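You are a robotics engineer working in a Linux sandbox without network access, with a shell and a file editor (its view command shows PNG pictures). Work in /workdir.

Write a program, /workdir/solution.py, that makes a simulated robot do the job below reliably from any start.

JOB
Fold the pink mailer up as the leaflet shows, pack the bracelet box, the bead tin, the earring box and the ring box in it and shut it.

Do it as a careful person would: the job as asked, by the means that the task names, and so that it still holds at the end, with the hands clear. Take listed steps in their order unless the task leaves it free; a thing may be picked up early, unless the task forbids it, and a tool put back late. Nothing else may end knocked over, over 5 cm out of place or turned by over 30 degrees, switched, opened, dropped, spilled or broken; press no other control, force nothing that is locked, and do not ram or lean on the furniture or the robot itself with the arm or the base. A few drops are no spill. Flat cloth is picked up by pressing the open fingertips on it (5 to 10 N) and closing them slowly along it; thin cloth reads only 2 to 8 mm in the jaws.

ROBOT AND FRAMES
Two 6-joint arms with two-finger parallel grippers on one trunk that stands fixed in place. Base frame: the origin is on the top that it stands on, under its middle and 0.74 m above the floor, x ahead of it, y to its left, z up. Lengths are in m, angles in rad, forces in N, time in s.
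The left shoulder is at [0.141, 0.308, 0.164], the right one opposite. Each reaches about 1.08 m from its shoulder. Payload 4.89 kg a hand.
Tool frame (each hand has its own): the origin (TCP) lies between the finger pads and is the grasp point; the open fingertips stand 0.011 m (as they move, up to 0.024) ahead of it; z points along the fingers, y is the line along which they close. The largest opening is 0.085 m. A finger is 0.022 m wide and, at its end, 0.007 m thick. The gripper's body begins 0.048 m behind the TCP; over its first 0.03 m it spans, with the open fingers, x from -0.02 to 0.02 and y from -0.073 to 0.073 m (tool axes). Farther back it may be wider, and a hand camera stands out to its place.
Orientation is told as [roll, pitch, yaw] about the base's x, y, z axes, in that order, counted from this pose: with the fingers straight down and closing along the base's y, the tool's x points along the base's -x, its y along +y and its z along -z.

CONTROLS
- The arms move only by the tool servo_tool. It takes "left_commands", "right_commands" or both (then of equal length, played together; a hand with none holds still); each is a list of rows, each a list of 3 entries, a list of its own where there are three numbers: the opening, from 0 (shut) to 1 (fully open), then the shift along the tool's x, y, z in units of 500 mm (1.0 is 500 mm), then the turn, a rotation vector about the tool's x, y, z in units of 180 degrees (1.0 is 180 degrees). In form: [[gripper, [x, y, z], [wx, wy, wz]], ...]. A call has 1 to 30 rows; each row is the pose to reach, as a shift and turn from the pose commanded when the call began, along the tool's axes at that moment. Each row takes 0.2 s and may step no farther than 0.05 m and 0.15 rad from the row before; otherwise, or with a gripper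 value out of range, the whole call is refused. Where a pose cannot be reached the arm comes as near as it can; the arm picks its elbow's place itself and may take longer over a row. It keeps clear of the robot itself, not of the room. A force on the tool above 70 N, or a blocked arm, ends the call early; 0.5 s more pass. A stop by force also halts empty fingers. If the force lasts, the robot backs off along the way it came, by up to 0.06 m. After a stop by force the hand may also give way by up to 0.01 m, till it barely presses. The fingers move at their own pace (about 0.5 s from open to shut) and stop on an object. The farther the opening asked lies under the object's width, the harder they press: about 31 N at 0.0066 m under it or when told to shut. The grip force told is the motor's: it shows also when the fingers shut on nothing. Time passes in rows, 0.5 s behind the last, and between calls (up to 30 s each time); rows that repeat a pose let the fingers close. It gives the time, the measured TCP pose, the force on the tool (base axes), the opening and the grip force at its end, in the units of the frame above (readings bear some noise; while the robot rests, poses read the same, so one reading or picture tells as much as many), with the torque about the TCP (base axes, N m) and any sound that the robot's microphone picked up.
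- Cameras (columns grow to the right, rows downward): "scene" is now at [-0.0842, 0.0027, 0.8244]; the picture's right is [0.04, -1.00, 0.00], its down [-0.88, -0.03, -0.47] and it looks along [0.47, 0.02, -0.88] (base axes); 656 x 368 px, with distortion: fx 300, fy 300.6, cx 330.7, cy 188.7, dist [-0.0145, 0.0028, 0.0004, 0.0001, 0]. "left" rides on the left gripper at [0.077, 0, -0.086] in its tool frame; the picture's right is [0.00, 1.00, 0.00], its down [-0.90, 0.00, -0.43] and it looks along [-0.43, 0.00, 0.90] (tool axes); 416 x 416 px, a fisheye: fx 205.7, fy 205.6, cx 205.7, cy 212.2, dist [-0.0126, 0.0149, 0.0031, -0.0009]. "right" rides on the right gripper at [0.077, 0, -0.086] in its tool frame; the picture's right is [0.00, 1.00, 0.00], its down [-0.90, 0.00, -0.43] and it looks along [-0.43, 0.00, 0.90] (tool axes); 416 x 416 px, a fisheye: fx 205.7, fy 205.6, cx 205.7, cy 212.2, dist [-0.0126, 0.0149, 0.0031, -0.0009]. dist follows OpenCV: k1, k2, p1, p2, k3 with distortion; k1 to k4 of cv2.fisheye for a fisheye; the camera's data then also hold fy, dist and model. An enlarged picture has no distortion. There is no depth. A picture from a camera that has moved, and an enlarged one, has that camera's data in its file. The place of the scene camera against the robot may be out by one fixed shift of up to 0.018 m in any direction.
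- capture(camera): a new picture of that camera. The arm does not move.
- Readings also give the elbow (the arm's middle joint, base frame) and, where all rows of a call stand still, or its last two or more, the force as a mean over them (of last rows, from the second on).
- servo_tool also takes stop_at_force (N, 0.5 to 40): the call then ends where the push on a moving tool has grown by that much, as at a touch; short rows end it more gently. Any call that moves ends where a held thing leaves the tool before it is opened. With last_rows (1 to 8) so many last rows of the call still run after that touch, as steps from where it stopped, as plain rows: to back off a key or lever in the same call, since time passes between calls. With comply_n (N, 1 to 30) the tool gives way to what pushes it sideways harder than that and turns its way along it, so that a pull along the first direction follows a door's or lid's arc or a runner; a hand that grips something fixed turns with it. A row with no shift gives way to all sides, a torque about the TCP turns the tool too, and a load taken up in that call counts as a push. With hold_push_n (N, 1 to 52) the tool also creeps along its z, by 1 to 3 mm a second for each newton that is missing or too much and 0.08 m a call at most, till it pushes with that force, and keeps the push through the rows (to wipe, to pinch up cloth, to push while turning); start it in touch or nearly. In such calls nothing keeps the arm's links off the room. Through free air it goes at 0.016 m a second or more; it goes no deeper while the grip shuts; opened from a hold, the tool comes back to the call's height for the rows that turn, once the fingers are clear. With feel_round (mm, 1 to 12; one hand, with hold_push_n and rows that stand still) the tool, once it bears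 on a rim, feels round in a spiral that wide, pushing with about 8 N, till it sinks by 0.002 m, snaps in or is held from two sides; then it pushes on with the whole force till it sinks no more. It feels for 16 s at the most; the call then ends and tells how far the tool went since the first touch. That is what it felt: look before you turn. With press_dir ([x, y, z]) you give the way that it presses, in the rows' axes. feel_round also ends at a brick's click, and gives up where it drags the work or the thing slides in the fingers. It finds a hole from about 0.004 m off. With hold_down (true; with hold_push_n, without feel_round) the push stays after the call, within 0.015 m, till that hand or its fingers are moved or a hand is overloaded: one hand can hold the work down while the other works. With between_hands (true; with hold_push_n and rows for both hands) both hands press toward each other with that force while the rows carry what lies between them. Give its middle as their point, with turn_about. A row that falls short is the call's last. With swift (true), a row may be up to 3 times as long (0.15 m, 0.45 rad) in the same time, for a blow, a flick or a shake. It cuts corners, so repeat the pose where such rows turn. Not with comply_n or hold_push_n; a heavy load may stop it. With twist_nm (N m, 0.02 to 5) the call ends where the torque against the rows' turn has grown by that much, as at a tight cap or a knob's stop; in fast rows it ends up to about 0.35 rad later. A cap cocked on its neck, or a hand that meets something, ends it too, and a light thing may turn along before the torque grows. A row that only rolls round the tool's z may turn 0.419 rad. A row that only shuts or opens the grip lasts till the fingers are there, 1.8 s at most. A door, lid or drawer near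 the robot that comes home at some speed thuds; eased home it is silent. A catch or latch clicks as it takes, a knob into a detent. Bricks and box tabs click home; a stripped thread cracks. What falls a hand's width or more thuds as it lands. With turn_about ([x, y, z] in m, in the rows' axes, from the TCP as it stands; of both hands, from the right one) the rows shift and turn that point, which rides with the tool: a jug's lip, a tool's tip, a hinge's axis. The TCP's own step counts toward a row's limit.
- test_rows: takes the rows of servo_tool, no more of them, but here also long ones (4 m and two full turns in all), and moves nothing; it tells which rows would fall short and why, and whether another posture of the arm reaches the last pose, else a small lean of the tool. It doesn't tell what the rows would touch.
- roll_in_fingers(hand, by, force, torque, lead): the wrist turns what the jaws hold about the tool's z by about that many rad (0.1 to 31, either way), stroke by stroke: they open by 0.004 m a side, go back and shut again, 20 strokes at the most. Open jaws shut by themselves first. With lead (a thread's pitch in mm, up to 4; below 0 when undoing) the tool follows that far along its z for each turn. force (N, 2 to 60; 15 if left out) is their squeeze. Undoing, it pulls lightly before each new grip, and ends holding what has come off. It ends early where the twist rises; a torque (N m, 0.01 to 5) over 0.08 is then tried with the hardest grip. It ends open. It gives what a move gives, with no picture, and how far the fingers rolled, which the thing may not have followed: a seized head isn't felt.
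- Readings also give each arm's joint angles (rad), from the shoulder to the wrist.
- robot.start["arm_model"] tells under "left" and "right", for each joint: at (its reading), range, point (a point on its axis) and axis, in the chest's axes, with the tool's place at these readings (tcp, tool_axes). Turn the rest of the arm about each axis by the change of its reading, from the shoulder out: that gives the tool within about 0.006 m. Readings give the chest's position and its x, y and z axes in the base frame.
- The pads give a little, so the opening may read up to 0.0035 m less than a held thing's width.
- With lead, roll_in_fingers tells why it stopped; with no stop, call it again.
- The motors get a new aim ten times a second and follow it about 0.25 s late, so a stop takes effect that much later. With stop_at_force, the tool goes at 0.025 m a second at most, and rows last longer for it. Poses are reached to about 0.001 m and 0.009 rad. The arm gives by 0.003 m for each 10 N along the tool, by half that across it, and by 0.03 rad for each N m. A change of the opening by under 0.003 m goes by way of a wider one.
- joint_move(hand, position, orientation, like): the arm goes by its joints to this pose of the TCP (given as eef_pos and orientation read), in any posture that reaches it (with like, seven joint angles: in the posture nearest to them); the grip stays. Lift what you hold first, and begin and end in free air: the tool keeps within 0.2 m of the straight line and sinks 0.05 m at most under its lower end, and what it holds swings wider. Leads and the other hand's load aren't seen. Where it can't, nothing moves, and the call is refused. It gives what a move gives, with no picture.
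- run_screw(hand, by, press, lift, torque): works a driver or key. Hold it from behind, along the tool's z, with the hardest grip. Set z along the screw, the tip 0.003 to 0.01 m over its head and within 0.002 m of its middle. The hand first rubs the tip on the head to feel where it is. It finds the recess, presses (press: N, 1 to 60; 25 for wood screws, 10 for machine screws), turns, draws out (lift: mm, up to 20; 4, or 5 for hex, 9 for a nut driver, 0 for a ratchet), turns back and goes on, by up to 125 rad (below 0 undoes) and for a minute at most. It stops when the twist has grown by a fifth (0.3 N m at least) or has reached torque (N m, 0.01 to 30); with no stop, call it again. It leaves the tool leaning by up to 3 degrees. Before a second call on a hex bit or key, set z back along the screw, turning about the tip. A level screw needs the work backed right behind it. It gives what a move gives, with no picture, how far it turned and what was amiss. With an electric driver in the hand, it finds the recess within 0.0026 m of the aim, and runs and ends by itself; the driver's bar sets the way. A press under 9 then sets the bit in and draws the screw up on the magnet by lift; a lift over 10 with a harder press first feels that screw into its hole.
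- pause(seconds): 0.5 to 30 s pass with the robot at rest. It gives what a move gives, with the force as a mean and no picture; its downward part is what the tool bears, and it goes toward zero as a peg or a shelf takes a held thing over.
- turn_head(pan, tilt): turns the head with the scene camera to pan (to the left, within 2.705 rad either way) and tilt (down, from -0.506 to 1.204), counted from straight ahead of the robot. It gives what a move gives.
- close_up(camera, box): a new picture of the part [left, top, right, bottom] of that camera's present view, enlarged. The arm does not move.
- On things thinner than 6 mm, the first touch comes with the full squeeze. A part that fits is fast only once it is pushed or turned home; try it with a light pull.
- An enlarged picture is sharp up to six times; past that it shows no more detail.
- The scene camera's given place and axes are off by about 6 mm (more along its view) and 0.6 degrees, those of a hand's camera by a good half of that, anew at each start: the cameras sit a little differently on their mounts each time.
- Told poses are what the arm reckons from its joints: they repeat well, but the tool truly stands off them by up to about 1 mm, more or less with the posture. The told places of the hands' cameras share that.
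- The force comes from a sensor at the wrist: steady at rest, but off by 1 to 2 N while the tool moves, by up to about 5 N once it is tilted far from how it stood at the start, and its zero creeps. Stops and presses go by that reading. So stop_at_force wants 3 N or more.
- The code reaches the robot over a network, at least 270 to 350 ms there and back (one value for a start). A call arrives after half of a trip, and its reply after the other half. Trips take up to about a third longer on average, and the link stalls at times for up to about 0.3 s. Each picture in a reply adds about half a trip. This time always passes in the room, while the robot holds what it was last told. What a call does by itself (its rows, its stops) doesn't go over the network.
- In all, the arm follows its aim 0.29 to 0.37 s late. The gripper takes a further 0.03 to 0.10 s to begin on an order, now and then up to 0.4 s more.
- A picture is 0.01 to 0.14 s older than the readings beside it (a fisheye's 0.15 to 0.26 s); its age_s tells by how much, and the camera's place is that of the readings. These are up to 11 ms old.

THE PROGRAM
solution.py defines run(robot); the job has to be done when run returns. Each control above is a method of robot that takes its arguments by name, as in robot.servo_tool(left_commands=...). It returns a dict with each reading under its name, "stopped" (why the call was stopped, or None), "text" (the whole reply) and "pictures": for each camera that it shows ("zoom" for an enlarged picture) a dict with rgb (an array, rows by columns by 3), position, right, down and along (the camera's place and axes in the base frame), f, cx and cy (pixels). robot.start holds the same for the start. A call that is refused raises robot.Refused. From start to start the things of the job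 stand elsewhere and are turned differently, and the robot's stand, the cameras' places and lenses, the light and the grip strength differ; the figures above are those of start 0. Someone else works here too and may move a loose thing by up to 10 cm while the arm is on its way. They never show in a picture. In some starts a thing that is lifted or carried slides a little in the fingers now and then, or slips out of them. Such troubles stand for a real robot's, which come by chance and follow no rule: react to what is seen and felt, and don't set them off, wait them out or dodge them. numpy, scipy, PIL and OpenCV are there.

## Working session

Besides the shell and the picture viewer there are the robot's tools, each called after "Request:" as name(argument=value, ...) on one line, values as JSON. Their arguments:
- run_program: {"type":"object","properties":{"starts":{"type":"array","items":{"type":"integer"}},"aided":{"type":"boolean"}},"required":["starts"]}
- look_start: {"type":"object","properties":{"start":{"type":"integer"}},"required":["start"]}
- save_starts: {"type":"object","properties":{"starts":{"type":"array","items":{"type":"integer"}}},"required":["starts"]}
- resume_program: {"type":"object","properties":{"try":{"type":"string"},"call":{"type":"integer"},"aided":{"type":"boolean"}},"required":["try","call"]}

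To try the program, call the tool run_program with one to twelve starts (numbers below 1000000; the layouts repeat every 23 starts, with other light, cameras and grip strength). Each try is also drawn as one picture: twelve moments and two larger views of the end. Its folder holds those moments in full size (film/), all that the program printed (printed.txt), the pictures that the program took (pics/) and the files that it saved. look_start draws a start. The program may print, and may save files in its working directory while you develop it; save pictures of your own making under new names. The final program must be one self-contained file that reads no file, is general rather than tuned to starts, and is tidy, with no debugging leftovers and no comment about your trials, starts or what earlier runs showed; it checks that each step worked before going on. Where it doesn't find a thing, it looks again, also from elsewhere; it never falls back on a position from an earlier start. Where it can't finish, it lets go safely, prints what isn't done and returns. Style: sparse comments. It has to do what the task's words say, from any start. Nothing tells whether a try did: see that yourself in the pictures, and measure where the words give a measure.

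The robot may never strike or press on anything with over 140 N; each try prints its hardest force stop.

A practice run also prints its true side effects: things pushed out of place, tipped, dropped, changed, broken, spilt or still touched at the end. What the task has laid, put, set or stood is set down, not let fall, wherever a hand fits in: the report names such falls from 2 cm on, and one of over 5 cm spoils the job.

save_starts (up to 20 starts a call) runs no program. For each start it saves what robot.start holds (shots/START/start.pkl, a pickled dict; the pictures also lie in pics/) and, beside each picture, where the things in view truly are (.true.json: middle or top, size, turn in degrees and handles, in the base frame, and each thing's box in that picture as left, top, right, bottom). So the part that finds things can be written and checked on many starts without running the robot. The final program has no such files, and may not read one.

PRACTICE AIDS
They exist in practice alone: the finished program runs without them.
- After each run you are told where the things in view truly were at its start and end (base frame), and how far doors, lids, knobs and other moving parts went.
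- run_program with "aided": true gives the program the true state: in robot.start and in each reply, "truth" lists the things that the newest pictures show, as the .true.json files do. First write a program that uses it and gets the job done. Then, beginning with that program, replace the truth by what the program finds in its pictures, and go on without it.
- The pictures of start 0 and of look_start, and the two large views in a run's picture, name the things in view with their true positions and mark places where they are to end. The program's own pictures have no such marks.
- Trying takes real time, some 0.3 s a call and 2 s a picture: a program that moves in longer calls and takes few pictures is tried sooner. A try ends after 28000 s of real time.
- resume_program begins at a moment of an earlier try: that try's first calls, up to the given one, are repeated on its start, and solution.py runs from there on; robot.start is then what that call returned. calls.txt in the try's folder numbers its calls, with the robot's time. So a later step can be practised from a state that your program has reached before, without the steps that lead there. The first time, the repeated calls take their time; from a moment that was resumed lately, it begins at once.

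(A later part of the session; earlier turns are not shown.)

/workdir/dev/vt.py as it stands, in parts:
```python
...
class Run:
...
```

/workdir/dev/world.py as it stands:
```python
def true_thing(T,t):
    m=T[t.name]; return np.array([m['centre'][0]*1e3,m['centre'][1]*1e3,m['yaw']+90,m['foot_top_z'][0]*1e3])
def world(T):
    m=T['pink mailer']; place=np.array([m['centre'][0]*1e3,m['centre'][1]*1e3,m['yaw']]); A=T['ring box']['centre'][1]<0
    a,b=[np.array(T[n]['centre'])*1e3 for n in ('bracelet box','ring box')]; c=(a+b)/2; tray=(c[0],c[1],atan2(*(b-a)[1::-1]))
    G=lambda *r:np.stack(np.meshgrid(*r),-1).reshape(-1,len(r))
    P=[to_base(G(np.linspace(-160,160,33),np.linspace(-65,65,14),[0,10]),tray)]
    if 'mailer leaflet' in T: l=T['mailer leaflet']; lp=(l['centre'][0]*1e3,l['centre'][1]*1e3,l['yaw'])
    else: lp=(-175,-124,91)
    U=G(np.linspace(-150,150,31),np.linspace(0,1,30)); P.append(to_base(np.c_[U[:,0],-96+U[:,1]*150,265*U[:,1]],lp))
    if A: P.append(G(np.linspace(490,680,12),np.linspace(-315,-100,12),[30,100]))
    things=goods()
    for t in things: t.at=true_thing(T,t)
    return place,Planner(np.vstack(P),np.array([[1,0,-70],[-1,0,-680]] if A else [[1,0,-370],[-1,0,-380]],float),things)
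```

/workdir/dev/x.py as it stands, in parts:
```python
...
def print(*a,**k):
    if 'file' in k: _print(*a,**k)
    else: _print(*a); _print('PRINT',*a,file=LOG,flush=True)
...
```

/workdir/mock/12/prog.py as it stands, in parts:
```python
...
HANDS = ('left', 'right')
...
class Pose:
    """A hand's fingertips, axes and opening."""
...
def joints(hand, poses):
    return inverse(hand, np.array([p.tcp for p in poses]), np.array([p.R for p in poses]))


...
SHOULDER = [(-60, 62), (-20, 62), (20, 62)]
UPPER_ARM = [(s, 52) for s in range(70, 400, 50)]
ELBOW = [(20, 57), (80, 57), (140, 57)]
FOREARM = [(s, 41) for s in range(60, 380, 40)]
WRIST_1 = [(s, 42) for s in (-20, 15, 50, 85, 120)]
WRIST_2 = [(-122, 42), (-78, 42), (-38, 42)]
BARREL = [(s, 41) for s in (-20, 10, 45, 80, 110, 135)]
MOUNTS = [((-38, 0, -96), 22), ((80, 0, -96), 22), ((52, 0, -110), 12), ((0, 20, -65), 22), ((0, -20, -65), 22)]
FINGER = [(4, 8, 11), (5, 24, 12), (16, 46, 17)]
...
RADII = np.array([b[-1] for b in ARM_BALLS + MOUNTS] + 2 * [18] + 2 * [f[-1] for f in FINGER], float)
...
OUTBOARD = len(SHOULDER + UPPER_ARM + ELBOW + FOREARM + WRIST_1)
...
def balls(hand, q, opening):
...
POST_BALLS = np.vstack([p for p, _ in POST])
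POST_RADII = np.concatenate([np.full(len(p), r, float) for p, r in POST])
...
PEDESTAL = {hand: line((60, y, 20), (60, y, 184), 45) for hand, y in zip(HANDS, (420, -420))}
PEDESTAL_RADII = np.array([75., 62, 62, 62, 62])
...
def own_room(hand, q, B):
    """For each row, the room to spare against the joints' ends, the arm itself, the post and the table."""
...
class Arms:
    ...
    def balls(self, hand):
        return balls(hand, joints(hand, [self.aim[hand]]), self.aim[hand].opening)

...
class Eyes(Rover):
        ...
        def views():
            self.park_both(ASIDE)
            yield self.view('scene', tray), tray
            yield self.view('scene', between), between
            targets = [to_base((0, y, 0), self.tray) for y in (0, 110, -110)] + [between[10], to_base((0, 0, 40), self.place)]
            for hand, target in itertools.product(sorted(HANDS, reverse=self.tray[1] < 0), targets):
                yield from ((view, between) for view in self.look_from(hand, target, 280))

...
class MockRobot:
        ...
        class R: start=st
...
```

```bash
cd /workdir && cut -c1-230 runs/039_start49/log.txt | sed -n 1,60p
```

```text
  2 t3/5/0 begin [0 0 0 0]  | l[469.6 -66.8 380.3] F[-0.2  0.2 -0.5] w85 r[ 314.4 -786.2  380. ] F[-0.2  0.1 -0.5] w85
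  3 t9/11/0 travel [0 0 0 0]  | l[156.6 683.1 360.4] F[0.7 0.1 0.6] w85
  4 t12/16/0 travel [0 0 0 0]  | r[ 155.6 -683.2  360.2] F[0.2 0.1 0.2] w85
  map tray [ 228.3 -260.2   17.3] error [-12.7   5.8   0.3]
  map leaflet [485.9 158.6 270.1] error [-10.1   4.6   0.1]
  8 t23/55/3 travel [5 12 1 0]  | l[ 22.7  54.8 208.3] F[-0.8  0.3  1. ] w85
  10 t27/70/4 travel [5 12 1 0]  | l[  9.7  23.  208.1] F[0.3 0.7 0.8] w85
  12 t30/91/4 travel [5 12 1 0]  | l[ -56.3 -196.2  360.3] F[-0.5 -0.   0.5] w85
  14 t37/103/4 travel [5 12 1 0]  | r[ 40.5  84.9 201.9] F[-0.1 -1.2  2.5] w85
  16 t41/123/4 travel [5 12 1 0]  | r[ 45.9  50.4 205.1] F[-0.4 -0.3  2.1] w85
  map tray [ 239.5 -263.2   17. ] error [-1.5  2.8  0. ]
  map leaflet [498.3 155.3 270.1] error [2.3 1.3 0.1]
CALIBRATE 17 t41/140/6 place [ 40.3 150.9 276.5] error [0.  0.7 0.5] views [('s', 6), ('l', 9), ('l', 11), ('r', 15), ('r', 17)] met [1479. 1571. 1586. 1484. 1564.] missed [  6.   4.   2. 211.  23.] doubt [0.2 0.3 0.3] | wrong  | 
  mounts {'left': array([ 1.4,  1.8, 10.2, -0.5, -0.1, -0.1]), 'right': array([-1.7,  3.7,  1.7, -0.5, -0.1, -0.3]), 'scene': array([-3.6, -6.1,  5.9,  0.3,  0.4,  0.2])}
  19 t54/160/6 travel [0 1 1 0]  | l[-515.4  175.2  360.3] F[0.  0.3 0.2] w85
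  21 t62/174/6 travel [0 1 1 0]  | r[842.1  20.  360.6] F[-0.4  0.8  0.4] w85
  spot scene 22 bracelet box [ 275.5 -380.6  104.7    5.9] error [-0.5  1.4 -0.3 -0.1]
  spot scene 22 bead tin [ 252.5 -307.4    0.     5.8] error [-1.5  1.6  0.  -0.2]
  spot scene 22 earring box [ 229.5 -231.1   23.4    5.8] error [-0.5  0.9  2.4 -0.2]
  spot scene 22 ring box [ 206.2 -155.3   13.     5.9] error [-0.8  0.7 -0.  -0.1]
CHOOSE 22 t62/184/7 front wall room -20 None
SHOVE 22 t62/184/7 right [ 40.3 150.9 276.5] -> [ 34.4 202.6 276.5]
  24 t73/201/7 travel [0 1 1 0]  | r[115.3 102.6  69. ] F[ 1.8 -0.9  2.3] w0
CONFIRM 25 t73/214/7 place [ 40.3 151.  276.5] error [0.  0.7 0.5] views [('l', 9), ('l', 11), ('r', 15), ('r', 17), ('r', 25)] met [1573. 1588. 1473. 1534.  774.] missed [  4.   2. 225.  55. 423.] doubt [0.1 0.2 0. ] | wrong  | t
  26 t75/217/7 follow [0 1 1 0]  | r[115.5  63.3  11.3] F[ 1.8 -1.   2.5] w0
  27 t76/224/7 feel_table [0 1 1 0]  | r[115.3  62.6   7.9] F[ 3.4 -2.1  9.8] w0
  28 t78/227/7 follow [0 1 1 0]  | r[152.   63.1  12.9] F[ 1.5 -0.8  1.5] w0
  29 t81/235/7 follow [-51 0 1 0]  | r[89.6 62.5  6.7] F[ 2.4 -0.6  2. ] w0
  30 t83/240/7 follow [-51 0 1 0]  | r[ 94.  102.7  69. ] F[ 1.6 -1.2  1.8] w0
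  34 t93/278/8 travel [1 1 1 0]  | r[893.6  20.1 360. ] F[-0.3  0.   0.2] w0
  map tray [ 239.5 -262.9   17. ] error [-1.5  3.1 -0. ]
  map leaflet [498.4 155.4 269.9] error [ 2.4  1.4 -0.1]
LOCATE 36 t93/302/10 place [ 34.4 201.7 276.5] error [-0.2  0.6  0.5] views [('s', 36)] met [1449.] missed [5.] doubt [0.2 0.3 0.1] | wrong  | true 
CHOOSE 36 t93/302/10 front wall room 12 ('left', 1, 2, 'Press')
  38 t106/319/10 travel [-0 1 1 1]  | r[19.8 68.4 92.4] F[ 0.4 -0.3  2.8] w0
  39 t109/325/12 travel [-0 1 1 1]  | l[-300.8  353.6  383.6] F[-0.5  0.3  0.5] w85
    > left hand out of reach, approached as far as the arm can: row 7 (row 7: the arm would meet the other arm; short by 0.015 m and 0.052 rad)
PRINT Trying again: a move fell short: out of reach
LOCATE 41 t109/346/12 place [ 34.5 201.4 276.5] error [-0.6  0.6  0.5] views [('s', 40), ('r', 41)] met [905. 986.] missed [11. 70.] doubt [0.2 0.3 0.1] | wrong  | true 
CHOOSE 41 t109/346/12 front wall room 12 ('left', 1, 2, 'Press')
  42 t114/353/12 travel [-1 1 1 0]  | l[-487.4  -14.8  357.4] F[ 0.3 -0.1  0.8] w85
  43 t115/355/12 travel [-1 1 1 0]  | r[20.6 68.3 92.1] F[ 0.8 -1.1  3.1] w0
  44 t120/364/14 travel [-1 1 1 0]  | l[-301.2  356.5  360.7] F[0.3 0.5 0.4] w85
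    > left hand out of reach, approached as far as the arm can: row 11 (row 11: the arm would meet the other arm; short by 0.01 m and 0.035 rad)
PRINT Trying again: a move fell short: out of reach
LOCATE 46 t120/384/14 place [ 34.7 201.1 276.6] error [-0.9  0.4  0.4] views [('s', 45), ('r', 46)] met [915. 935.] missed [ 11. 113.] doubt [0.2 0.3 0.1] | wrong  | true 
CHOOSE 46 t120/384/14 front wall room 12 ('left', 1, 2, 'Press')
  47 t125/390/14 travel [-1 0 1 0]  | l[-487.6  -14.2  358.5] F[ 0.3 -0.2  1. ] w85
  48 t126/394/15 travel [-1 0 1 0]  | r[20.3 68.1 92.1] F[ 0.4 -0.9  2.8] w0
  49 t132/403/17 travel [-1 0 1 0]  | l[-301.3  357.8  360.3] F[-0.5  0.1  1.2] w85
    > left hand out of reach, approached as far as the arm can: row 11 (row 11: the arm would meet the other arm; short by 0.01 m and 0.035 rad)
PRINT Trying again: a move fell short: out of reach
LOCATE 51 t132/420/17 place [ 34.7 201.3 276.6] error [-0.7  0.4  0.4] views [('s', 50), ('r', 51)] met [917. 933.] missed [15. 39.] doubt [0.2 0.3 0.1] | wrong  | true 
CHOOSE 51 t132/420/17 front wall room 12 ('left', 1, 2, 'Press')
  52 t136/425/17 travel [-1 0 1 0]  | l[-487.9  -14.6  358.5] F[-0.2  0.6  0.8] w85
  53 t138/427/17 travel [-1 0 1 0]  | r[20.5 68.2 92.1] F[ 0.6 -1.4  2.7] w0
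  54 t143/440/19 travel [-1 0 1 0]  | l[-300.9  357.2  360.3] F[-0.2  0.2  0.6] w85
    > left hand out of reach, approached as far as the arm can: row 11 (row 11: the arm would meet the other arm; short by 0.009 m and 0.035 rad)
PRINT Trying again: a move fell short: out of reach
LOCATE 56 t143/454/19 place [ 34.7 201.2 276.6] error [-0.8  0.4  0.4] views [('s', 55), ('r', 56)] met [ 912. 1005.] missed [15. 84.] doubt [0.2 0.3 0.1] | wrong  | true 
```

```bash
cd /workdir && grep -n 'CHOOSE\|CARRY' runs/039_start48/log.txt | cut -c1-150; awk '/CHOOSE.*right front ear/{c++} c>=1' runs/039_start48/log.txt | cut -c1-230 | head -22; echo ...; awk '/CHOOSE.*left back ear room 13/{c++} c==1' runs/039_start48/log.txt | cut -c1-230 | head -20; cat dev/st.py; ls runs/039_start48 | head -20; head -5 runs/039_start48/calls.txt
```

```text
21:CHOOSE 20 t51/180/6 front wall room 25 ('left', 0, 2, 'Press')
40:CHOOSE 45 t105/349/7 back wall room -10 ('right', 3, 1, 'Press')
41:CARRY 45 t105/416/37 right 8 12 [ 247.9 -152.3   81. ] -> [ 267.9 -192.3  -29. ]
51:CHOOSE 57 t163/525/38 back wall room 14 ('left', 5, 8, 'Press')
74:CHOOSE 84 t221/681/39 back wall room 14 ('left', 5, 8, 'Press')
103:CHOOSE 119 t292/854/47 right back ear room 13 ('right', 0, 4, 'Press')
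117:CHOOSE 137 t348/977/50 right front ear room 13 ('right', 0, 4, 'Press')
131:CHOOSE 155 t388/1092/53 right front ear room 14 ('right', 0, 4, 'Press')
147:CHOOSE 178 t449/1260/56 left front ear room 12 ('right', 2, 0, 'Pinch')
166:CHOOSE 211 t545/1429/61 left back ear room -20 None
167:CARRY 211 t545/1434/66 left 7 5 [ 272.8 -195.   -28.6] -> [ 272.8 -175.   -68.6]
177:CHOOSE 221 t566/1489/67 left back ear room 13 ('left', 0, 2, 'Pinch')
188:CHOOSE 233 t589/1566/68 left back ear room 13 ('left', 0, 2, 'Pinch')
198:CHOOSE 243 t599/1621/69 left back ear room 13 ('left', 0, 2, 'Pinch')
208:CHOOSE 253 t609/1674/71 left back ear room 13 ('left', 0, 2, 'Pinch')
218:CHOOSE 263 t620/1734/72 left back ear room 13 ('left', 0, 2, 'Pinch')
CHOOSE 137 t348/977/50 right front ear room 13 ('right', 0, 4, 'Press')
  138 t354/983/50 travel [-1 -2 1 0] l=-36 | r[216.2  97.  355.6] F[ 0.1 -0.8 -0.4] w0
  139 t355/985/50 travel [-1 -2 1 0]  | l[-49.   -2.2  85.5] F[-0.2  0.1  0.8] w0
  140 t358/989/50 travel [-1 -2 1 0]  | r[177.4 -87.   65. ] F[-0.4 -1.6 -0.6] w0
CONFIRM 142 t358/1007/50 place [ 272.7 -192.4  -28.3] error [-1.2 -1.4  0.3] views [('s', 135), ('l', 136), ('r', 137), ('l', 141), ('r', 142)] met [ 693.  682. 1200.  671.  615.] missed [  3. 314.  86. 285. 297.] doubt [0.2 0.2 0
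  143 t361/1011/50 hold_down [-1 -1 1 0]  | l[-26.6  -2.5   4.5] F[ 0.4 -0.   1.5] w0
    > stopped in row 3 (left hand): the force on the tool passed its limit at 70 N (the readings are from after the stop); the commanded pose is now the measured one
PRINT Trying again: a move fell short: stopped in row 3 (left hand): the force on the tool passed its limit at 70 N (the readings are from after the stop); the commanded pose is now the measured one
  144 t363/1015/50 back_off [-1 -1 1 0]  | l[-47.1  -2.4  81.7] F[-0.1  0.2  0.7] w0
  145 t365/1017/50 back_off [-1 -1 1 0]  | r[188.4 -87.3  98.1] F[-0.4 -2.4 -0.8] w0
  149 t374/1055/51 travel [-1 -1 1 1]  | l[-521.2  715.4  357.2] F[ 0.4 -0.1  0.9] w0
  151 t380/1066/51 travel [-1 -1 1 1]  | r[ 132.4 -485.7  360.3] F[ 0.1 -1.3  0. ] w0
  154 t388/1082/52 travel [-1 -1 1 0]  | l[-25.   44.8 225.1] F[ 0.  -0.1  0.6] w0
LOCATE 155 t388/1092/53 place [ 272.3 -192.3  -28.4] error [-0.8 -1.2  0.4] views [('s', 146), ('l', 147), ('r', 148), ('s', 152), ('l', 155)] met [ 720.  577.  707. 1752. 1670.] missed [  1. 156. 208.  37. 109.] doubt [0.2 0.2 0.
CHOOSE 155 t388/1092/53 right front ear room 14 ('right', 0, 4, 'Press')
  156 t391/1096/53 travel [-1 -1 1 0]  | l[-49.8  -2.6  93.7] F[0.1 0.5 1.8] w0
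  157 t395/1101/53 travel [-1 -1 1 0]  | l[-197.6  266.   358.8] F[0.2 0.3 0.4] w0
  159 t400/1110/53 travel [-1 -1 1 0]  | r[178.4 -88.   72.1] F[-0.8 -1.6 -0.5] w0
  160 t403/1113/53 travel [-1 -1 1 0]  | r[219.  100.4 360.5] F[ 0.1 -1.4  0.4] w0
  161 t406/1117/53 travel [-1 -1 1 0]  | l[-50.1  -2.4  94. ] F[-0.5  0.7  1.4] w0
CONFIRM 163 t406/1138/54 place [ 272.5 -192.1  -28.3] error [-0.9 -1.5  0.3] views [('l', 147), ('r', 148), ('s', 152), ('l', 155), ('l', 162), ('r', 163)] met [ 584.  707. 1741. 1663.  619. 1359.] missed [151. 208.  49. 117.  42.
  164 t409/1141/54 hold_down [-1 -1 1 0]  | l[-26.6  -2.2   9.5] F[-0.3  0.5  1.6] w0
...
CHOOSE 221 t566/1489/67 left back ear room 13 ('left', 0, 2, 'Pinch')
  222 t571/1493/67 travel [-0 -2 1 0]  | l[-304.2   69.7  351.9] F[ 0.3 -0.6  1.1] w30
  224 t580/1506/67 travel [-0 -2 1 0]  | r[ 29.8 -77.2  96.4] F[ 0.4 -0.6 -0.4] w34
  225 t583/1509/67 travel [-0 -2 1 0]  | l[-196.2   89.8   53.9] F[-0.   0.5  2.4] w0
CONFIRM 227 t583/1528/67 place [ 272.  -174.8  -68.5] error [-0.2 -1.1  0.5] views [('s', 220), ('l', 221), ('l', 226), ('r', 227)] met [718. 905. 791. 865.] missed [  0.  14. 252.  25.] doubt [0.2 0.2 0.1] | wrong lfe=6 | true rf
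  228 t585/1531/67 take_wall [-0 -1 1 1]  | r[ 30.1 -69.7  68.6] F[ 0.4 -1.   0.2] w34
    > right hand out of reach, approached as far as the arm can: row 2 (row 2: the arm would meet the robot's body; short by 0.017 m and 0.017 rad)
PRINT Trying again: a move fell short: out of reach
  229 t587/1534/67 back_off [-0 -1 1 1]  | l[-224.9   89.7   90.4] F[0.3 0.1 1.2] w0
  230 t589/1537/67 back_off [-0 -1 1 1]  | r[ 30.2 -75.6  99.1] F[ 0.7 -0.8 -0.7] w34
LOCATE 233 t589/1565/68 place [ 272.3 -174.7  -68.5] error [-0.2 -1.3  0.5] views [('s', 231), ('l', 232), ('r', 233)] met [1578.  834.  781.] missed [ 14. 189.  16.] doubt [0.2 0.2 0.1] | wrong rfe=6 lfe=6 | true rfe=87 f=79 rbe=
"""a Rover restored from a recorded state, without a robot"""
from vt import *
def restored(name,n):
    st=Run(name).states[n]; r=Rover.__new__(Rover); r.aim={h:Pose(*v) for h,v in st['aim'].items()}; r.load=None; r.random=np.random.default_rng(0)
    r.shape,r.place,r.things=st['shape'],st['place'],goods()
    for t,(at,packed) in zip(r.things,st['things']): t.at,t.packed=at,packed
    r.planner=Planner(st['clutter'].astype(float),st['table'],r.things)
    def play(paths,**k):
        for h,p in paths.items(): print('  play',h,len(p),p[-1].tip); r.aim[h]=p[-1]
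    r.play=play
    return r
calls.txt
film
film.png
log.txt
pics
printed.txt
records.pkl
solution.py
1 1.2 s turn_head
2 2.7 s servo_tool
3 5.9 s servo_tool
4 11.1 s servo_tool
5 11.4 s capture
```

```bash
cd /workdir && sed -n 51,117p runs/039_start48/log.txt | cut -c1-200
```

```text
CHOOSE 57 t163/525/38 back wall room 14 ('left', 5, 8, 'Press')
  58 t168/531/38 travel [-2 -1 1 0]  | r[ 56.8 -34.8  88. ] F[-1.  -2.3 -1.1] w0
  59 t172/537/38 travel [-2 -1 1 0]  | l[-25.1 283.5  60.4] F[1.  0.1 0.5] w52
CONFIRM 61 t172/555/39 place [ 271.9 -195.   -29.1] error [-1.6 -0.9  0.1] views [('s', 56), ('r', 57), ('l', 60), ('r', 61)] met [1777. 1325.  305. 1033.] missed [ 35.  36. 125.  39.] doubt [0.2 0.2 
  62 t175/557/39 hold_down [-1 -0 1 0]  | r[ 38.3 -17.4   4.5] F[-1.4 -4.8  6. ] w0
  63 t176/560/39 hold_down [-1 -0 1 0]  | r[ 38.3 -16.9   3.6] F[-3.6 -9.7 25.9] w0
  65 t180/566/39 follow [-1 -0 1 0]  | l[-24.5 283.7   4.9] F[-0.  -0.4  1. ] w52
  66 t181/569/39 feel_table [-1 -0 1 0]  | l[-24.3 283.8   1.5] F[-1.1  0.7  7.3] w52
  67 t183/572/39 feel_edge [-1 -0 1 0]  | l[-24.9 301.7   0.7] F[ 0.7 -0.3  0.8] w52
  68 t184/576/39 feel_edge [-1 -0 1 0]  | l[-24.5 300.7   0.8] F[0.1 0.  0.7] w52
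  69 t185/578/39 feel_edge [-1 -0 1 0]  | l[-24.8 299.3   1. ] F[ 0.3 -0.1  0.3] w52
  70 t186/580/39 feel_edge [-1 -0 1 0]  | l[-24.2 298.3   0.6] F[0.3 0.1 0.2] w52
  71 t187/582/39 feel_edge [-1 -0 1 0]  | l[-24.7 297.4   0.9] F[0.8 1.6 0.6] w52
  72 t191/590/39 follow [-1 -0 1 0] l=10 t=8 | l[-25.9 289.6  36.9] F[-1.4  5.3  1.3] w52
  73 t194/597/39 follow [-1 -0 1 0]  | l[-25.5 220.2 148.9] F[ 1.  -0.3  0.6] w52
  74 t196/604/39 follow [-1 -0 1 0]  | l[-24.6 132.  197.6] F[ 0.6 -0.3  0.6] w52
  75 t199/610/39 follow [-1 -0 1 0]  | l[-25.3  23.5 198.7] F[ 0.9 -0.6  1.3] w52
  76 t202/618/39 follow [-1 -0 1 0] l=-0 | l[-24.8  54.7  41.3] F[ 1.1 -1.   0.9] w52
  77 t203/621/39 follow [-1 -0 1 0]  | l[-24.9  41.7  36.3] F[ 1.  -0.7  1.2] w52
  78 t206/628/39 follow [-1 -0 1 0]  | l[-25.1  14.   26.4] F[ 0.9 -1.   1.2] w52
  80 t219/656/39 follow [-1 -0 1 0]  | l[-25.3 192.   55.9] F[ 1.1 -1.2  0.7] w52
  81 t221/662/39 let_go [-3 1 1 0]  | r[ 53.4 -33.2  87.9] F[-1.4 -1.4 -0.8] w0
LOCATE 84 t221/681/39 place [ 271.6 -193.   -28.8] error [-1.4 -0.8 -0.2] views [('s', 82), ('l', 83), ('r', 84)] met [1636. 1028. 1036.] missed [ 3. 26. 26.] doubt [0.3 0.2 0.1] | wrong  | true rfe=-
CHOOSE 84 t221/681/39 back wall room 14 ('left', 5, 8, 'Press')
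  85 t224/683/40 travel [-1 -1 1 -0]  | r[ 53.3 -33.3  87.8] F[-1.  -1.8 -0.5] w0
  86 t226/686/40 travel [-1 -1 1 -0]  | l[-24.4 282.9  60.4] F[ 0.1 -0.5  0.5] w52
CONFIRM 88 t226/699/40 place [ 271.8 -193.1  -28.8] error [-1.6 -0.8 -0.2] views [('s', 82), ('l', 83), ('r', 84), ('l', 87), ('r', 88)] met [1629. 1032. 1037.  280. 1059.] missed [ 12.  25.  26. 130.
  89 t229/702/40 hold_down [-2 -1 1 -0]  | r[ 34.3 -14.7   4.5] F[-0.1 -3.3  2. ] w0
  90 t230/705/40 hold_down [-2 -1 1 -0]  | r[ 34.7 -14.5   3.8] F[ -3.3 -10.5  27. ] w0
  92 t234/714/40 follow [-1 -0 1 -0] t=4 | l[-24.4 283.8   5.5] F[0.  0.  1.2] w52
  93 t235/716/40 feel_table [-1 -0 1 -0] t=-0 | l[-24.  283.7   1.4] F[-0.8  0.8  7.2] w52
  94 t237/719/40 feel_edge [-1 -0 1 -0] t=6 | l[-23.9 301.7   0.4] F[ 0.2 -0.4  0.8] w52
  95 t238/721/40 feel_edge [-1 -0 1 -0]  | l[-24.4 300.2   0.6] F[-0.2 -0.1  1.1] w52
  96 t239/723/40 feel_edge [-1 -0 1 -0]  | l[-24.  299.5   0.6] F[ 0.1 -0.6  0.7] w52
  97 t240/725/40 feel_edge [-1 -0 1 -0]  | l[-24.5 298.    0.6] F[-0.5 -0.1  0.3] w52
  98 t241/727/40 feel_edge [-1 -0 1 -0]  | l[-23.9 297.3   0.5] F[-0.1  0.3  0.7] w52
  99 t242/729/40 feel_edge [-1 -0 1 -0]  | l[-23.9 297.3   0.5] F[0.1 0.3 0.5] w52
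  100 t244/731/40 feel_edge [-1 -0 1 -0]  | l[-24.  296.9   0.7] F[1.  3.4 0.4] w52
  101 t247/737/40 follow [-1 -0 1 -0] b=5 l=5 t=13 | l[-25.4 286.3  35.7] F[ 0.1 -0.4 -0.1] w52
  102 t250/746/40 follow [-1 1 1 -0] b=32 l=14 t=17 | l[-25.4 218.4 149. ] F[ 0.4 -0.1  0.5] w52
  103 t253/749/40 follow [-1 1 1 -0] b=61 l=12 t=15 | l[-24.6 130.5 197.4] F[0.4 0.  0.1] w52
  104 t255/753/40 follow [-1 1 1 -0] b=93 l=10 | l[-24.5  22.4 198.9] F[0.5 0.1 0.8] w52
  105 t258/758/40 follow [-1 1 1 -0] b=106 l=0 | l[-24.1  53.   41.7] F[0.4 0.  2.3] w52
  106 t259/761/40 follow [-1 1 1 -0] b=120 l=-22 | l[-24.4  42.3  36.6] F[-1.   6.   2.6] w52
  107 t262/767/40 follow [-1 -0 1 1] rbe=-19 b=147 lbe=-19 l=-65 | l[-24.   14.7  28.8] F[1.2 8.1 6.8] w52
  109 t275/789/40 follow [-1 -0 1 1] rbe=-8 b=79 lbe=-21 l=-33 t=9 | l[-25.2 190.2  56. ] F[ 0.6 -1.6  1.1] w51
  110 t277/791/40 let_go [-1 -0 1 1]  | r[ 52.8 -33.2  87.7] F[-1.6 -0.6 -1. ] w0
  115 t286/824/41 travel [-1 -0 1 1]  | l[-522.9  711.9  360.7] F[0.5 0.2 0.3] w51
  117 t292/829/41 travel [-1 -0 1 1]  | r[ 132.3 -487.7  347.5] F[-0.2 -0.5 -0.3] w0
  map tray [249.8 272.3 342. ] error [ 1.8 -0.7 -0. ]
  map leaflet [-184.6 -142.5   94.2]
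LOCATE 119 t292/854/47 place [ 272.2 -191.9  -28.3] error [-0.5 -1.6  0.3] views [('s', 119)] met [1751.] missed [95.] doubt [0.4 0.4 0.1] | wrong rw=6 | true rfe=-8 f=87 rbe=-8 b=78 lfe=-8 l=-33 t=9
CHOOSE 119 t292/854/47 right back ear room 13 ('right', 0, 4, 'Press')
  120 t306/860/47 travel [-0 -2 1 0] lbe=-8 | l[-49.2  -3.2  94.3] F[-0.4  0.   1.4] w0
  121 t311/867/49 travel [-0 -2 1 0]  | l[-184.9  594.7  360. ] F[ 0.6 -0.8  0. ] w0
  122 t314/872/49 travel [-0 -2 1 0]  | r[ 209.1 -147.4  352. ] F[-0.7 -1.9  0.2] w0
  123 t318/877/49 travel [-0 -2 1 0]  | r[195.4  89.   57.8] F[-1.4 -2.3 -0.8] w0
  124 t323/883/49 travel [-0 -2 1 0]  | l[-48.8  -2.5  94.5] F[-0.4  0.3  1. ] w0
CONFIRM 126 t323/902/49 place [ 271.9 -191.9  -28.3] error [-0.3 -1.4  0.3] views [('s', 119), ('l', 125), ('r', 126)] met [1757.  563.  726.] missed [88. 69. 52.] doubt [0.3 0.2 0.1] | wrong rw=6 | t
  127 t326/904/49 hold_down [-0 -1 1 0]  | l[-25.8  -2.2   9.4] F[ 0.1 -0.   1.4] w0
  128 t327/906/49 hold_down [-0 -1 1 0]  | l[-24.2  -3.    4.1] F[-2.4  0.7  7.1] w0
  130 t331/916/49 follow [-0 -1 1 0]  | r[124.5  87.9   9.7] F[-1.5 -2.7 -0.8] w0
  131 t335/924/49 follow [1 -2 1 0] rbe=154 b=75 | r[52.4 28.9  8.9] F[-0.1 -2.8 -1.2] w0
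  133 t347/947/49 follow [1 -2 1 0] rbe=92 b=71 | r[92.5 -2.8 90.9] F[-1.6 -2.2 -1.7] w0
  134 t348/949/49 let_go [-0 -1 1 0]  | l[-49.   -2.4  85.3] F[ 0.5 -0.7  0.5] w0
LOCATE 137 t348/977/50 place [ 273.  -192.3  -28.4] error [-1.4 -1.6  0.4] views [('s', 135), ('l', 136), ('r', 137)] met [ 696.  681. 1201.] missed [  0. 316.  85.] doubt [0.3 0.2 0.1] | wrong  | tru
CHOOSE 137 t348/977/50 right front ear room 13 ('right', 0, 4, 'Press')
```

```bash
cd /workdir && cat dev/vt.py dev/why.py dev/mk.sh dev/py; cat > dev/near.py <<'E'
"""which balls are nearest at the views after 'out of reach'"""
from vt import *
names=sum([[n]*len(g) for n,g in (('shoulder',SHOULDER),('upper',UPPER_ARM),('elbow',ELBOW),('fore',FOREARM),('w1',WRIST_1),('w2',WRIST_2),('barrel',BARREL),('mount',MOUNTS),('knuckle',[0,0]),('finger',FINGER*2))],[])
def near(aim):
    P={h:Pose(*v) for h,v in aim.items()}; q={h:joints(h,[P[h]]) for h in HANDS}; B={h:balls(h,q[h],P[h].opening)[0] for h in HANDS}
    d=np.linalg.norm(B['left'][:,None]-B['right'][None],axis=-1)-RADII[:,None]-RADII
    for k in np.argsort(d.ravel())[:4]:
        i,j=divmod(k,len(RADII)); print('   arms',names[i],i,names[j],j,'%.0f'%d[i,j],B['left'][i],B['right'][j])
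    for h in HANDS:
        print('  ',h,q[h][0],'own',own_room(h,q[h],B[h][None]))
        for nm,pts,rr in (('post',POST_BALLS,POST_RADII),('pedL',PEDESTAL['left'],PEDESTAL_RADII),('pedR',PEDESTAL['right'],PEDESTAL_RADII)):
            d=np.linalg.norm(B[h][:,None]-pts[None],axis=-1)-RADII[:,None]-rr
            if nm!='post': d[:OUTBOARD-5]=999
            i,j=divmod(d.argmin(),len(pts)); print('     ',nm,names[i],i,'%.0f'%d[i,j],B[h][i],pts[j])
if __name__=='__main__':
    import sys
    for a in sys.argv[1:]:
        name,n=a.split(':'); R=Run(name); v=R.views[int(n)]; print(a); near(v['aim'])
E
dev/py dev/near.py 039_start49:40 039_start49:45 039_start49:50
```

```text
"""vision test helpers on the records of real runs"""
import sys,json,time,glob,pickle,os; import numpy as np
exec(''.join(open(f).read() for f in sorted(glob.glob('/workdir/src/[a-g]_*.py'))))
exec(open('/workdir/dev/world.py').read())
from cam import montage
from PIL import Image
np.set_printoptions(precision=1,suppress=True,linewidth=200)
def short(n): return n[0] if isinstance(n,str) else 'rl'[n[1]<0]+''.join(w[0] for w in n[0].split())
def shown(shape): return ' '.join('%s=%.0f'%(short(n),v) for n,v in shape.items())
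class Run:
    def __init__(s,name):
        s.dir='/workdir/runs/'+name if 'mock' not in name else '/workdir/'+name; s.views={}; s.fits=[]; s.states={}; s.name=name
        f=open(s.dir+'/records.pkl','rb')
        try:
            while 1:
                k,d=pickle.load(f)
                if k=='view': s.views[d['n']]=d
                elif k=='fit': s.fits.append(d)
                else: s.states[d['n']]=d
        except (EOFError,pickle.UnpicklingError): pass
        s.cameras={c:Camera(c,3*[14]+3*[.8] if c=='scene' else 3*[4]+3*[.5]) for c in ('left','right','scene')}
        last=s.views[max(s.views)]
        for c in s.cameras: s.cameras[c].mount=last['mounts'][c]; s.cameras[c].gain=last.get('gains',{}).get(c)
        pics=sorted((f for f in glob.glob(s.dir+'/pics/*.png') if not os.path.basename(f).startswith('000')),key=lambda f:int(os.path.basename(f).split('_')[0]))
        s.files=dict(zip(s.views,pics[-len(s.views):] if len(pics)>len(s.views)+1 else pics))
    def rgb(s,n): return np.array(Image.open(s.files[n]).convert('RGB'))
    def view(s,n):
        d=s.views[n]; aim={h:Pose(*v) for h,v in d['aim'].items()}
        known=np.vstack([balls(h,joints(h,[aim[h]]),aim[h].opening)[0] for h in HANDS]+[POST_BALLS[:29],*PEDESTAL.values()])
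        radii=np.concatenate([RADII,RADII,POST_RADII[:29],PEDESTAL_RADII,PEDESTAL_RADII])
        known,radii=d.get('screens',(known,radii))
        v=View(s.cameras[d['camera']],dict(d['picture'],rgb=s.rgb(n)),known,radii,np.zeros((0,3)) if d['clutter'] is None else d['clutter'].astype(float)); v.n=n; v.d=d
        return v
def true_place(T,name='pink mailer'): m=T[name]; return np.array([m['centre'][0]*1e3,m['centre'][1]*1e3,m['yaw']])
def zero(): return {c:np.zeros(6) for c in ('scene','left','right')}
def draw(v,name,outl=None,mount=None,k=1):
    im=v.picture['rgb'].copy(); _,i,o=v.colour(name)
    im[v.hidden]=im[v.hidden]*0.6; im=cv2.resize(im,None,fx=k,fy=k,interpolation=cv2.INTER_LINEAR)
    for o in outl or (): cv2.polylines(im,[np.int32(16*((v.project(o,mount)+.5)*k-.5))],True,(0,0,255),1,cv2.LINE_AA,4)
    e=np.int_((v.edges(name)[0]+.5)*k); im[e[:,1],e[:,0]]=(255,255,0)
    return im
S38=[0,1,2,3,4,5,12,15,16,19,20,21]
from plan import *
names=['sh']*3+['up']*len(UPPER_ARM)+['el']*3+['fo']*len(FOREARM)+['w1']*5+['w2']*3+['ba']*6+['mount']*5+['kn']*2+['fi']*6
def why(P,h,poses,place,card):
    ps=[p.placed(place) for p in poses]; q=joints(h,ps); B=balls(h,q,np.array([p.opening for p in ps])); outer,radii=B[:,OUTBOARD-5:],RADII[OUTBOARD-5:]
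    c=card.room(to_local(np.nan_to_num(B[:,:LINKS]),place)[...,None,:],RADII[:LINKS,None])-6
    T=dict(joint=10*np.minimum(q-JOINT_MIN,JOINT_MAX-q).min(1),self=gaps(outer,radii,B[:,:INBOARD],RADII[:INBOARD])-30,ped=gaps(outer,radii,PEDESTAL[h],PEDESTAL_RADII)-28,post=gaps(B,RADII,POST_BALLS,POST_RADII)-16,table=(B[:,:GRIPPER,2]-RADII[:GRIPPER]).min(1)-40,things=P.cloud.room(B[:,OUTBOARD:],RADII[OUTBOARD:])-3,card=c.min(1))
    return ' '.join('%s=%.0f@%d%s'%(k,v.min(),v.argmin(),names[c[v.argmin()].argmin()] if k=='card' else 'q%d'%(np.minimum(q-JOINT_MIN,JOINT_MAX-q)[v.argmin()].argmin()+1) if k=='joint' else '') for k,v in T.items() if not v.min()>15)
def explain(P,task,shape,place,hands=HANDS,top=3):
    shapes=[shape]+[{**shape,**s} for s in task.shapes]; card=functools.cache(lambda *d:Cloud(rim(shapes[slice(*d)]))); pl=np.array(place,float)
    print(task.name,pl.round(),'card',P.card_room(shapes,pl[None]).round(),'rate',P.rate(task,shape,pl[None])[0].round())
    for h in hands:
        r=[min(P.arm_room(h,s.poses,pl[None],card(*s.during))[0][0] for s in w.strokes) for w in task.ways]
        for i in np.argsort(r)[::-1][:top]: print('  ',h,'way',i,'%.0f'%r[i],'|'.join(why(P,h,s.poses,pl,card(*s.during)) for s in task.ways[i].strokes))
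        print('     holds by other',['%.0f %s'%(P.arm_room(OTHER[h],x.poses,pl[None],card(0,None))[0][0],why(P,OTHER[h],x.poses,pl,card(0,None))) for x in task.holds])
cd /workdir; python3 -c "
import sys; sys.path.insert(0,'dev'); from lrun import source
import pickle,glob
s=source(*[f for f in '$1'.split(',') if f])
if '$2':
    f=open(glob.glob('runs/$2/records.pkl')[0],'rb'); S={}
    try:
        while 1:
            k,d=pickle.load(f)
            if k=='state': S[d['n']]=d
    except EOFError: pass
    s=s.replace('RESUME=None','RESUME=%r'%pickle.dumps(S[int('$3')]))
open('solution.py','w').write(s)"
#!/bin/bash
cd ${AT:-/workdir}; PYTHONPATH=$PYTHONPATH:/workdir/dev OMP_NUM_THREADS=1 OPENBLAS_NUM_THREADS=1 exec python3 "$@"
039_start49:40
   arms shoulder 2 knuckle 41 30 [176.1 312.9 164. ] [169.9 203.8 153.7]
   arms upper 4 mount 35 31 [124.4 286.3 270.9] [131.7 198.6 214.3]
   arms upper 3 mount 35 31 [139.9 303.  226.3] [131.7 198.6 214.3]
   arms upper 4 barrel 33 42 [124.4 286.3 270.9] [165.5 163.3 233. ]
   left [-47.3 -27.1 103.1  75.9  90.3  -4.9] own [62.]
      post elbow 12 126 [ 37.  178.2 542.5] [-67.9   0.  510.3]
      pedL finger 42 294 [320.4 574.9 391.8] [ 60. 420. 184.]
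      pedR w2 26 900 [270.4 450.5 637. ] [  60. -420.  184.]
   right [ 62.   20.4 104.8 123.1  65.1 -64.9] own [62.]
      post w2 26 114 [150.9  37.  337.1] [-21.4   0.  293.1]
      pedL mount 35 151 [131.7 198.6 214.3] [ 60. 420. 184.]
      pedR w2 26 386 [150.9  37.  337.1] [  60. -420.  184.]
039_start49:45
   arms upper 4 mount 35 30 [123.9 285.6 270.3] [131.9 198.4 214.3]
   arms shoulder 2 knuckle 41 30 [176.2 313.  164. ] [170.  203.6 153.7]
   arms upper 3 mount 35 31 [139.6 302.7 226. ] [131.9 198.4 214.3]
   arms upper 4 barrel 33 42 [123.9 285.6 270.3] [165.6 163.  233. ]
   left [-47.4 -27.6 106.9  79.4  89.9  -5.1] own [62.]
      post elbow 12 123 [ 34.7 175.5 540.6] [-67.9   0.  510.3]
      pedL finger 42 284 [323.2 575.6 368.6] [ 60. 420. 184.]
      pedR w2 26 890 [271.1 451.5 613.6] [  60. -420.  184.]
   right [ 62.   20.4 104.9 123.1  65.1 -65. ] own [62.]
      post w2 26 114 [151.   36.8 337.2] [-21.4   0.  293.1]
      pedL mount 35 151 [131.9 198.4 214.3] [ 60. 420. 184.]
      pedR w2 26 386 [151.   36.8 337.2] [  60. -420.  184.]
039_start49:50
   arms shoulder 2 knuckle 41 30 [175.8 312.5 164. ] [170.1 203.5 153.7]
   arms upper 4 mount 35 30 [123.7 285.7 270.6] [132.  198.2 214.3]
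   arms upper 3 mount 35 31 [139.3 302.6 226.2] [132.  198.2 214.3]
   arms upper 4 barrel 33 42 [123.7 285.7 270.6] [165.8 162.9 233. ]
   left [-47.1 -27.4 106.8  79.4  90.   -4.7] own [62.]
      post elbow 12 124 [ 34.9 176.8 541.5] [-67.9   0.  510.3]
      pedL finger 42 285 [324.1 575.8 368.3] [ 60. 420. 184.]
      pedR w2 26 891 [272.5 452.1 613.4] [  60. -420.  184.]
   right [ 62.   20.4 104.9 123.1  65.1 -65.1] own [62.]
      post w2 26 114 [151.2  36.8 337.3] [-21.4   0.  293.1]
      pedL mount 35 151 [132.  198.2 214.3] [ 60. 420. 184.]
      pedR w2 26 386 [151.2  36.8 337.3] [  60. -420.  184.]
```

```bash
cd /workdir && awk '/CHOOSE.*earring/{c++} c==1' runs/039_start24/log.txt | cut -c1-210 | head -40; grep -B3 -A3 "robot's body" runs/039_start8/log.txt | cut -c1-200; grep -B3 -A1 "robot's body" runs/039_start73/log.txt | cut -c1-200 | head -12
```

```text
CHOOSE 418 t948/2620/94 earring box room 25 ('right', 8)
  419 t952/2625/94 travel [-0 1 1 -0]  | l[-398.  -452.7  359. ] F[-0.2  0.4  0.6] w55
  422 t963/2640/94 travel [-0 1 1 -0]  | r[238.5 217.2 113.8] F[1.2 0.1 0.5] w70
  spot right 423 earring box [ 283.4 -184.9   11.8    5.6] error [-1.6  0.1 -0.2 -0.4]
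  424 t965/2651/94 pack [-0 1 1 -0]  | r[241.9 214.3  34.6] F[ 0.3 -0.4  0.1] w70
  425 t967/2654/94 pack [-0 1 1 -0]  | r[241.9 214.4  13.2] F[0.2 0.4 0.5] w70
  426 t970/2657/94 grip [-0 1 1 -0]  | r[241.4 215.4  14. ] F[-0.2 -0.5  0. ] w51
    TRUTH moved earring box [ 285. -185.   17.] -> [ 285. -185.  123.] 102.0 0
  427 t972/2662/94 pack [-0 1 1 -0]  | r[242.  214.8 115.3] F[ 0.4  0.1 -0.1] w51
    TRUTH moved earring box [ 285. -185.  123.] -> [280. -47.  11.] -83.0 0
  429 t980/2675/94 travel [-0 1 1 -0]  | l[-398.2 -452.4  360.2] F[-0.1  0.   0.8] w55 r[-32.8  -0.1 113.2] F[-0.7 -0.2 -0.4] w45
    > heard: thud
    > stopped in row 13 (right hand): the held thing left the tool; the commanded pose is now the measured one
  429 t980/2675/94 travel [-0 1 1 -0]  | l[-398.2 -452.4  360.2] F[-0.1  0.   0.8] w55 r[-32.8  -0.1 113.2] F[-0.7 -0.2 -0.4] w45
PRINT Trying again: the earring box slipped from the fingers
  432 t983/2691/95 travel [-0 1 1 -0]  | l[-478.6 -304.3  359.8] F[-0.2 -0.4  0.5] w55
    > left hand out of reach, approached as far as the arm can: row 5 (row 5: the arm would meet the other arm; short by 0.025 m and 0.087 rad)
VISION BAD locate a move fell short: out of reach
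LOCATE 432 t983/2691/95 place [196.2 126.9 244. ] error [-0.4  0.7 -0. ] views [('s', 430), ('r', 431)] met [428. 393.] missed [406. 308.] doubt [0.3 0.3 0.3] | wrong  | true t=41 lw=90 b=91 l=-33 lo=90 lt=90 l
  433 t984/2693/95 travel [-0 1 1 -0]  | l[-478.5 -304.5  359.8] F[-0.1 -0.2  0.3] w55
    > left hand out of reach, approached as far as the arm can: row 1 (row 1: the arm would meet the other arm; short by 0.024 m and 0.087 rad)
PRINT Trying again: a move fell short: out of reach
  436 t987/2709/95 travel [-0 1 1 -0]  | l[-478.5 -304.5  359.8] F[-0.  -0.1  0.2] w55
    > left hand out of reach, approached as far as the arm can: row 1 (row 1: the arm would meet the other arm; short by 0.025 m and 0.087 rad)
VISION BAD locate a move fell short: out of reach
LOCATE 436 t987/2709/95 place [196.2 126.9 244. ] error [-0.4  0.7 -0. ] views [('s', 434), ('r', 435)] met [420. 402.] missed [384. 311.] doubt [0.3 0.3 0.3] | wrong  | true t=41 lw=90 b=91 l=-33 lo=90 lt=90 l
  437 t988/2710/95 travel [-0 1 1 -0]  | l[-478.5 -304.5  359.8] F[-0.6  0.1  0.3] w55
    > left hand out of reach, approached as far as the arm can: row 1 (row 1: the arm would meet the other arm; short by 0.025 m and 0.087 rad)
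PRINT Trying again: a move fell short: out of reach
  440 t991/2724/95 travel [-0 1 1 -0]  | l[-478.5 -304.5  359.8] F[-0.5 -0.3  0.5] w55
    > left hand out of reach, approached as far as the arm can: row 1 (row 1: the arm would meet the other arm; short by 0.025 m and 0.087 rad)
VISION BAD locate a move fell short: out of reach
LOCATE 440 t991/2724/95 place [196.2 126.9 244. ] error [-0.4  0.7 -0. ] views [('s', 438), ('r', 439)] met [422. 396.] missed [378. 321.] doubt [0.3 0.3 0.3] | wrong  | true t=41 lw=90 b=91 l=-33 lo=90 lt=90 l
  441 t992/2726/96 travel [-0 1 1 -0]  | l[-478.5 -304.5  359.8] F[-0.4 -0.4  0.4] w55
    > left hand out of reach, approached as far as the arm can: row 1 (row 1: the arm would meet the other arm; short by 0.025 m and 0.087 rad)
PRINT Trying again: a move fell short: out of reach
  444 t994/2739/96 travel [-0 1 1 -0]  | l[-478.5 -304.5  359.8] F[-0.3 -0.1  0.5] w55
    > left hand out of reach, approached as far as the arm can: row 1 (row 1: the arm would meet the other arm; short by 0.025 m and 0.087 rad)
VISION BAD locate a move fell short: out of reach
LOCATE 444 t994/2739/96 place [196.2 126.9 244. ] error [-0.4  0.7 -0. ] views [('s', 442), ('r', 443)] met [425. 390.] missed [385. 315.] doubt [0.3 0.3 0.3] | wrong  | true t=41 lw=90 b=91 l=-33 lo=90 lt=90 l
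  confirm: NO
VISION BAD confirm
  178 t476/1326/66 take_wall [2 -1 1 -1]  | r[ 29.7 -64.9  49.9] F[-0.4 -0.1  0.3] w33
    > right hand out of reach, approached as far as the arm can: row 3 (row 3: the arm would meet the robot's body; short by 0.022 m and 0.017 rad)
PRINT Trying again: a move fell short: out of reach
  179 t478/1328/66 back_off [2 -1 1 -1]  | l[-224.9   90.    89.6] F[-0.7  1.3 -1. ] w0
  180 t480/1330/66 back_off [2 -1 1 -1]  | r[ 30.1 -73.2  99.1] F[ 0.1  0.3 -0.4] w33
  165 t420/1117/44 travel [-1 1 1 -0]  | l[-196.8   87.8   61.8] F[-0.3  2.1 -1.4] w0
CONFIRM 167 t420/1136/45 place [ 281.  -180.9  -70.7] error [-0.9  0.3 -0.3] views [('s', 160), ('l', 161), ('l', 166), ('r', 167)] met [704. 803. 781. 857.] missed [  1.  51. 124.  39.] doubt [0.2 0.
  168 t423/1138/45 take_wall [-1 0 1 -0]  | r[ 30.5 -70.8  67.1] F[ 0.3 -0.1 -0.3] w34
    > right hand out of reach, approached as far as the arm can: row 2 (row 2: the arm would meet the robot's body; short by 0.023 m and 0.017 rad)
PRINT Trying again: a move fell short: out of reach
--
  175 t430/1176/46 travel [-1 -0 1 -0]  | l[-197.3   88.3   62.1] F[-1.1  2.3 -1. ] w0
CONFIRM 177 t430/1196/46 place [ 281.6 -180.6  -70.7] error [-0.8 -0.4 -0.3] views [('s', 171), ('l', 172), ('r', 173), ('l', 176), ('r', 177)] met [1318.  832.  932.  786.  876.] missed [49. 66. 16. 
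  178 t433/1199/46 take_wall [-1 -0 1 -0]  | r[ 30.5 -68.9  64.1] F[ 0.4 -0.1  0.9] w34
    > right hand out of reach, approached as far as the arm can: row 2 (row 2: the arm would meet the robot's body; short by 0.013 m and 0.0 rad)
PRINT Trying again: a move fell short: out of reach
--
```

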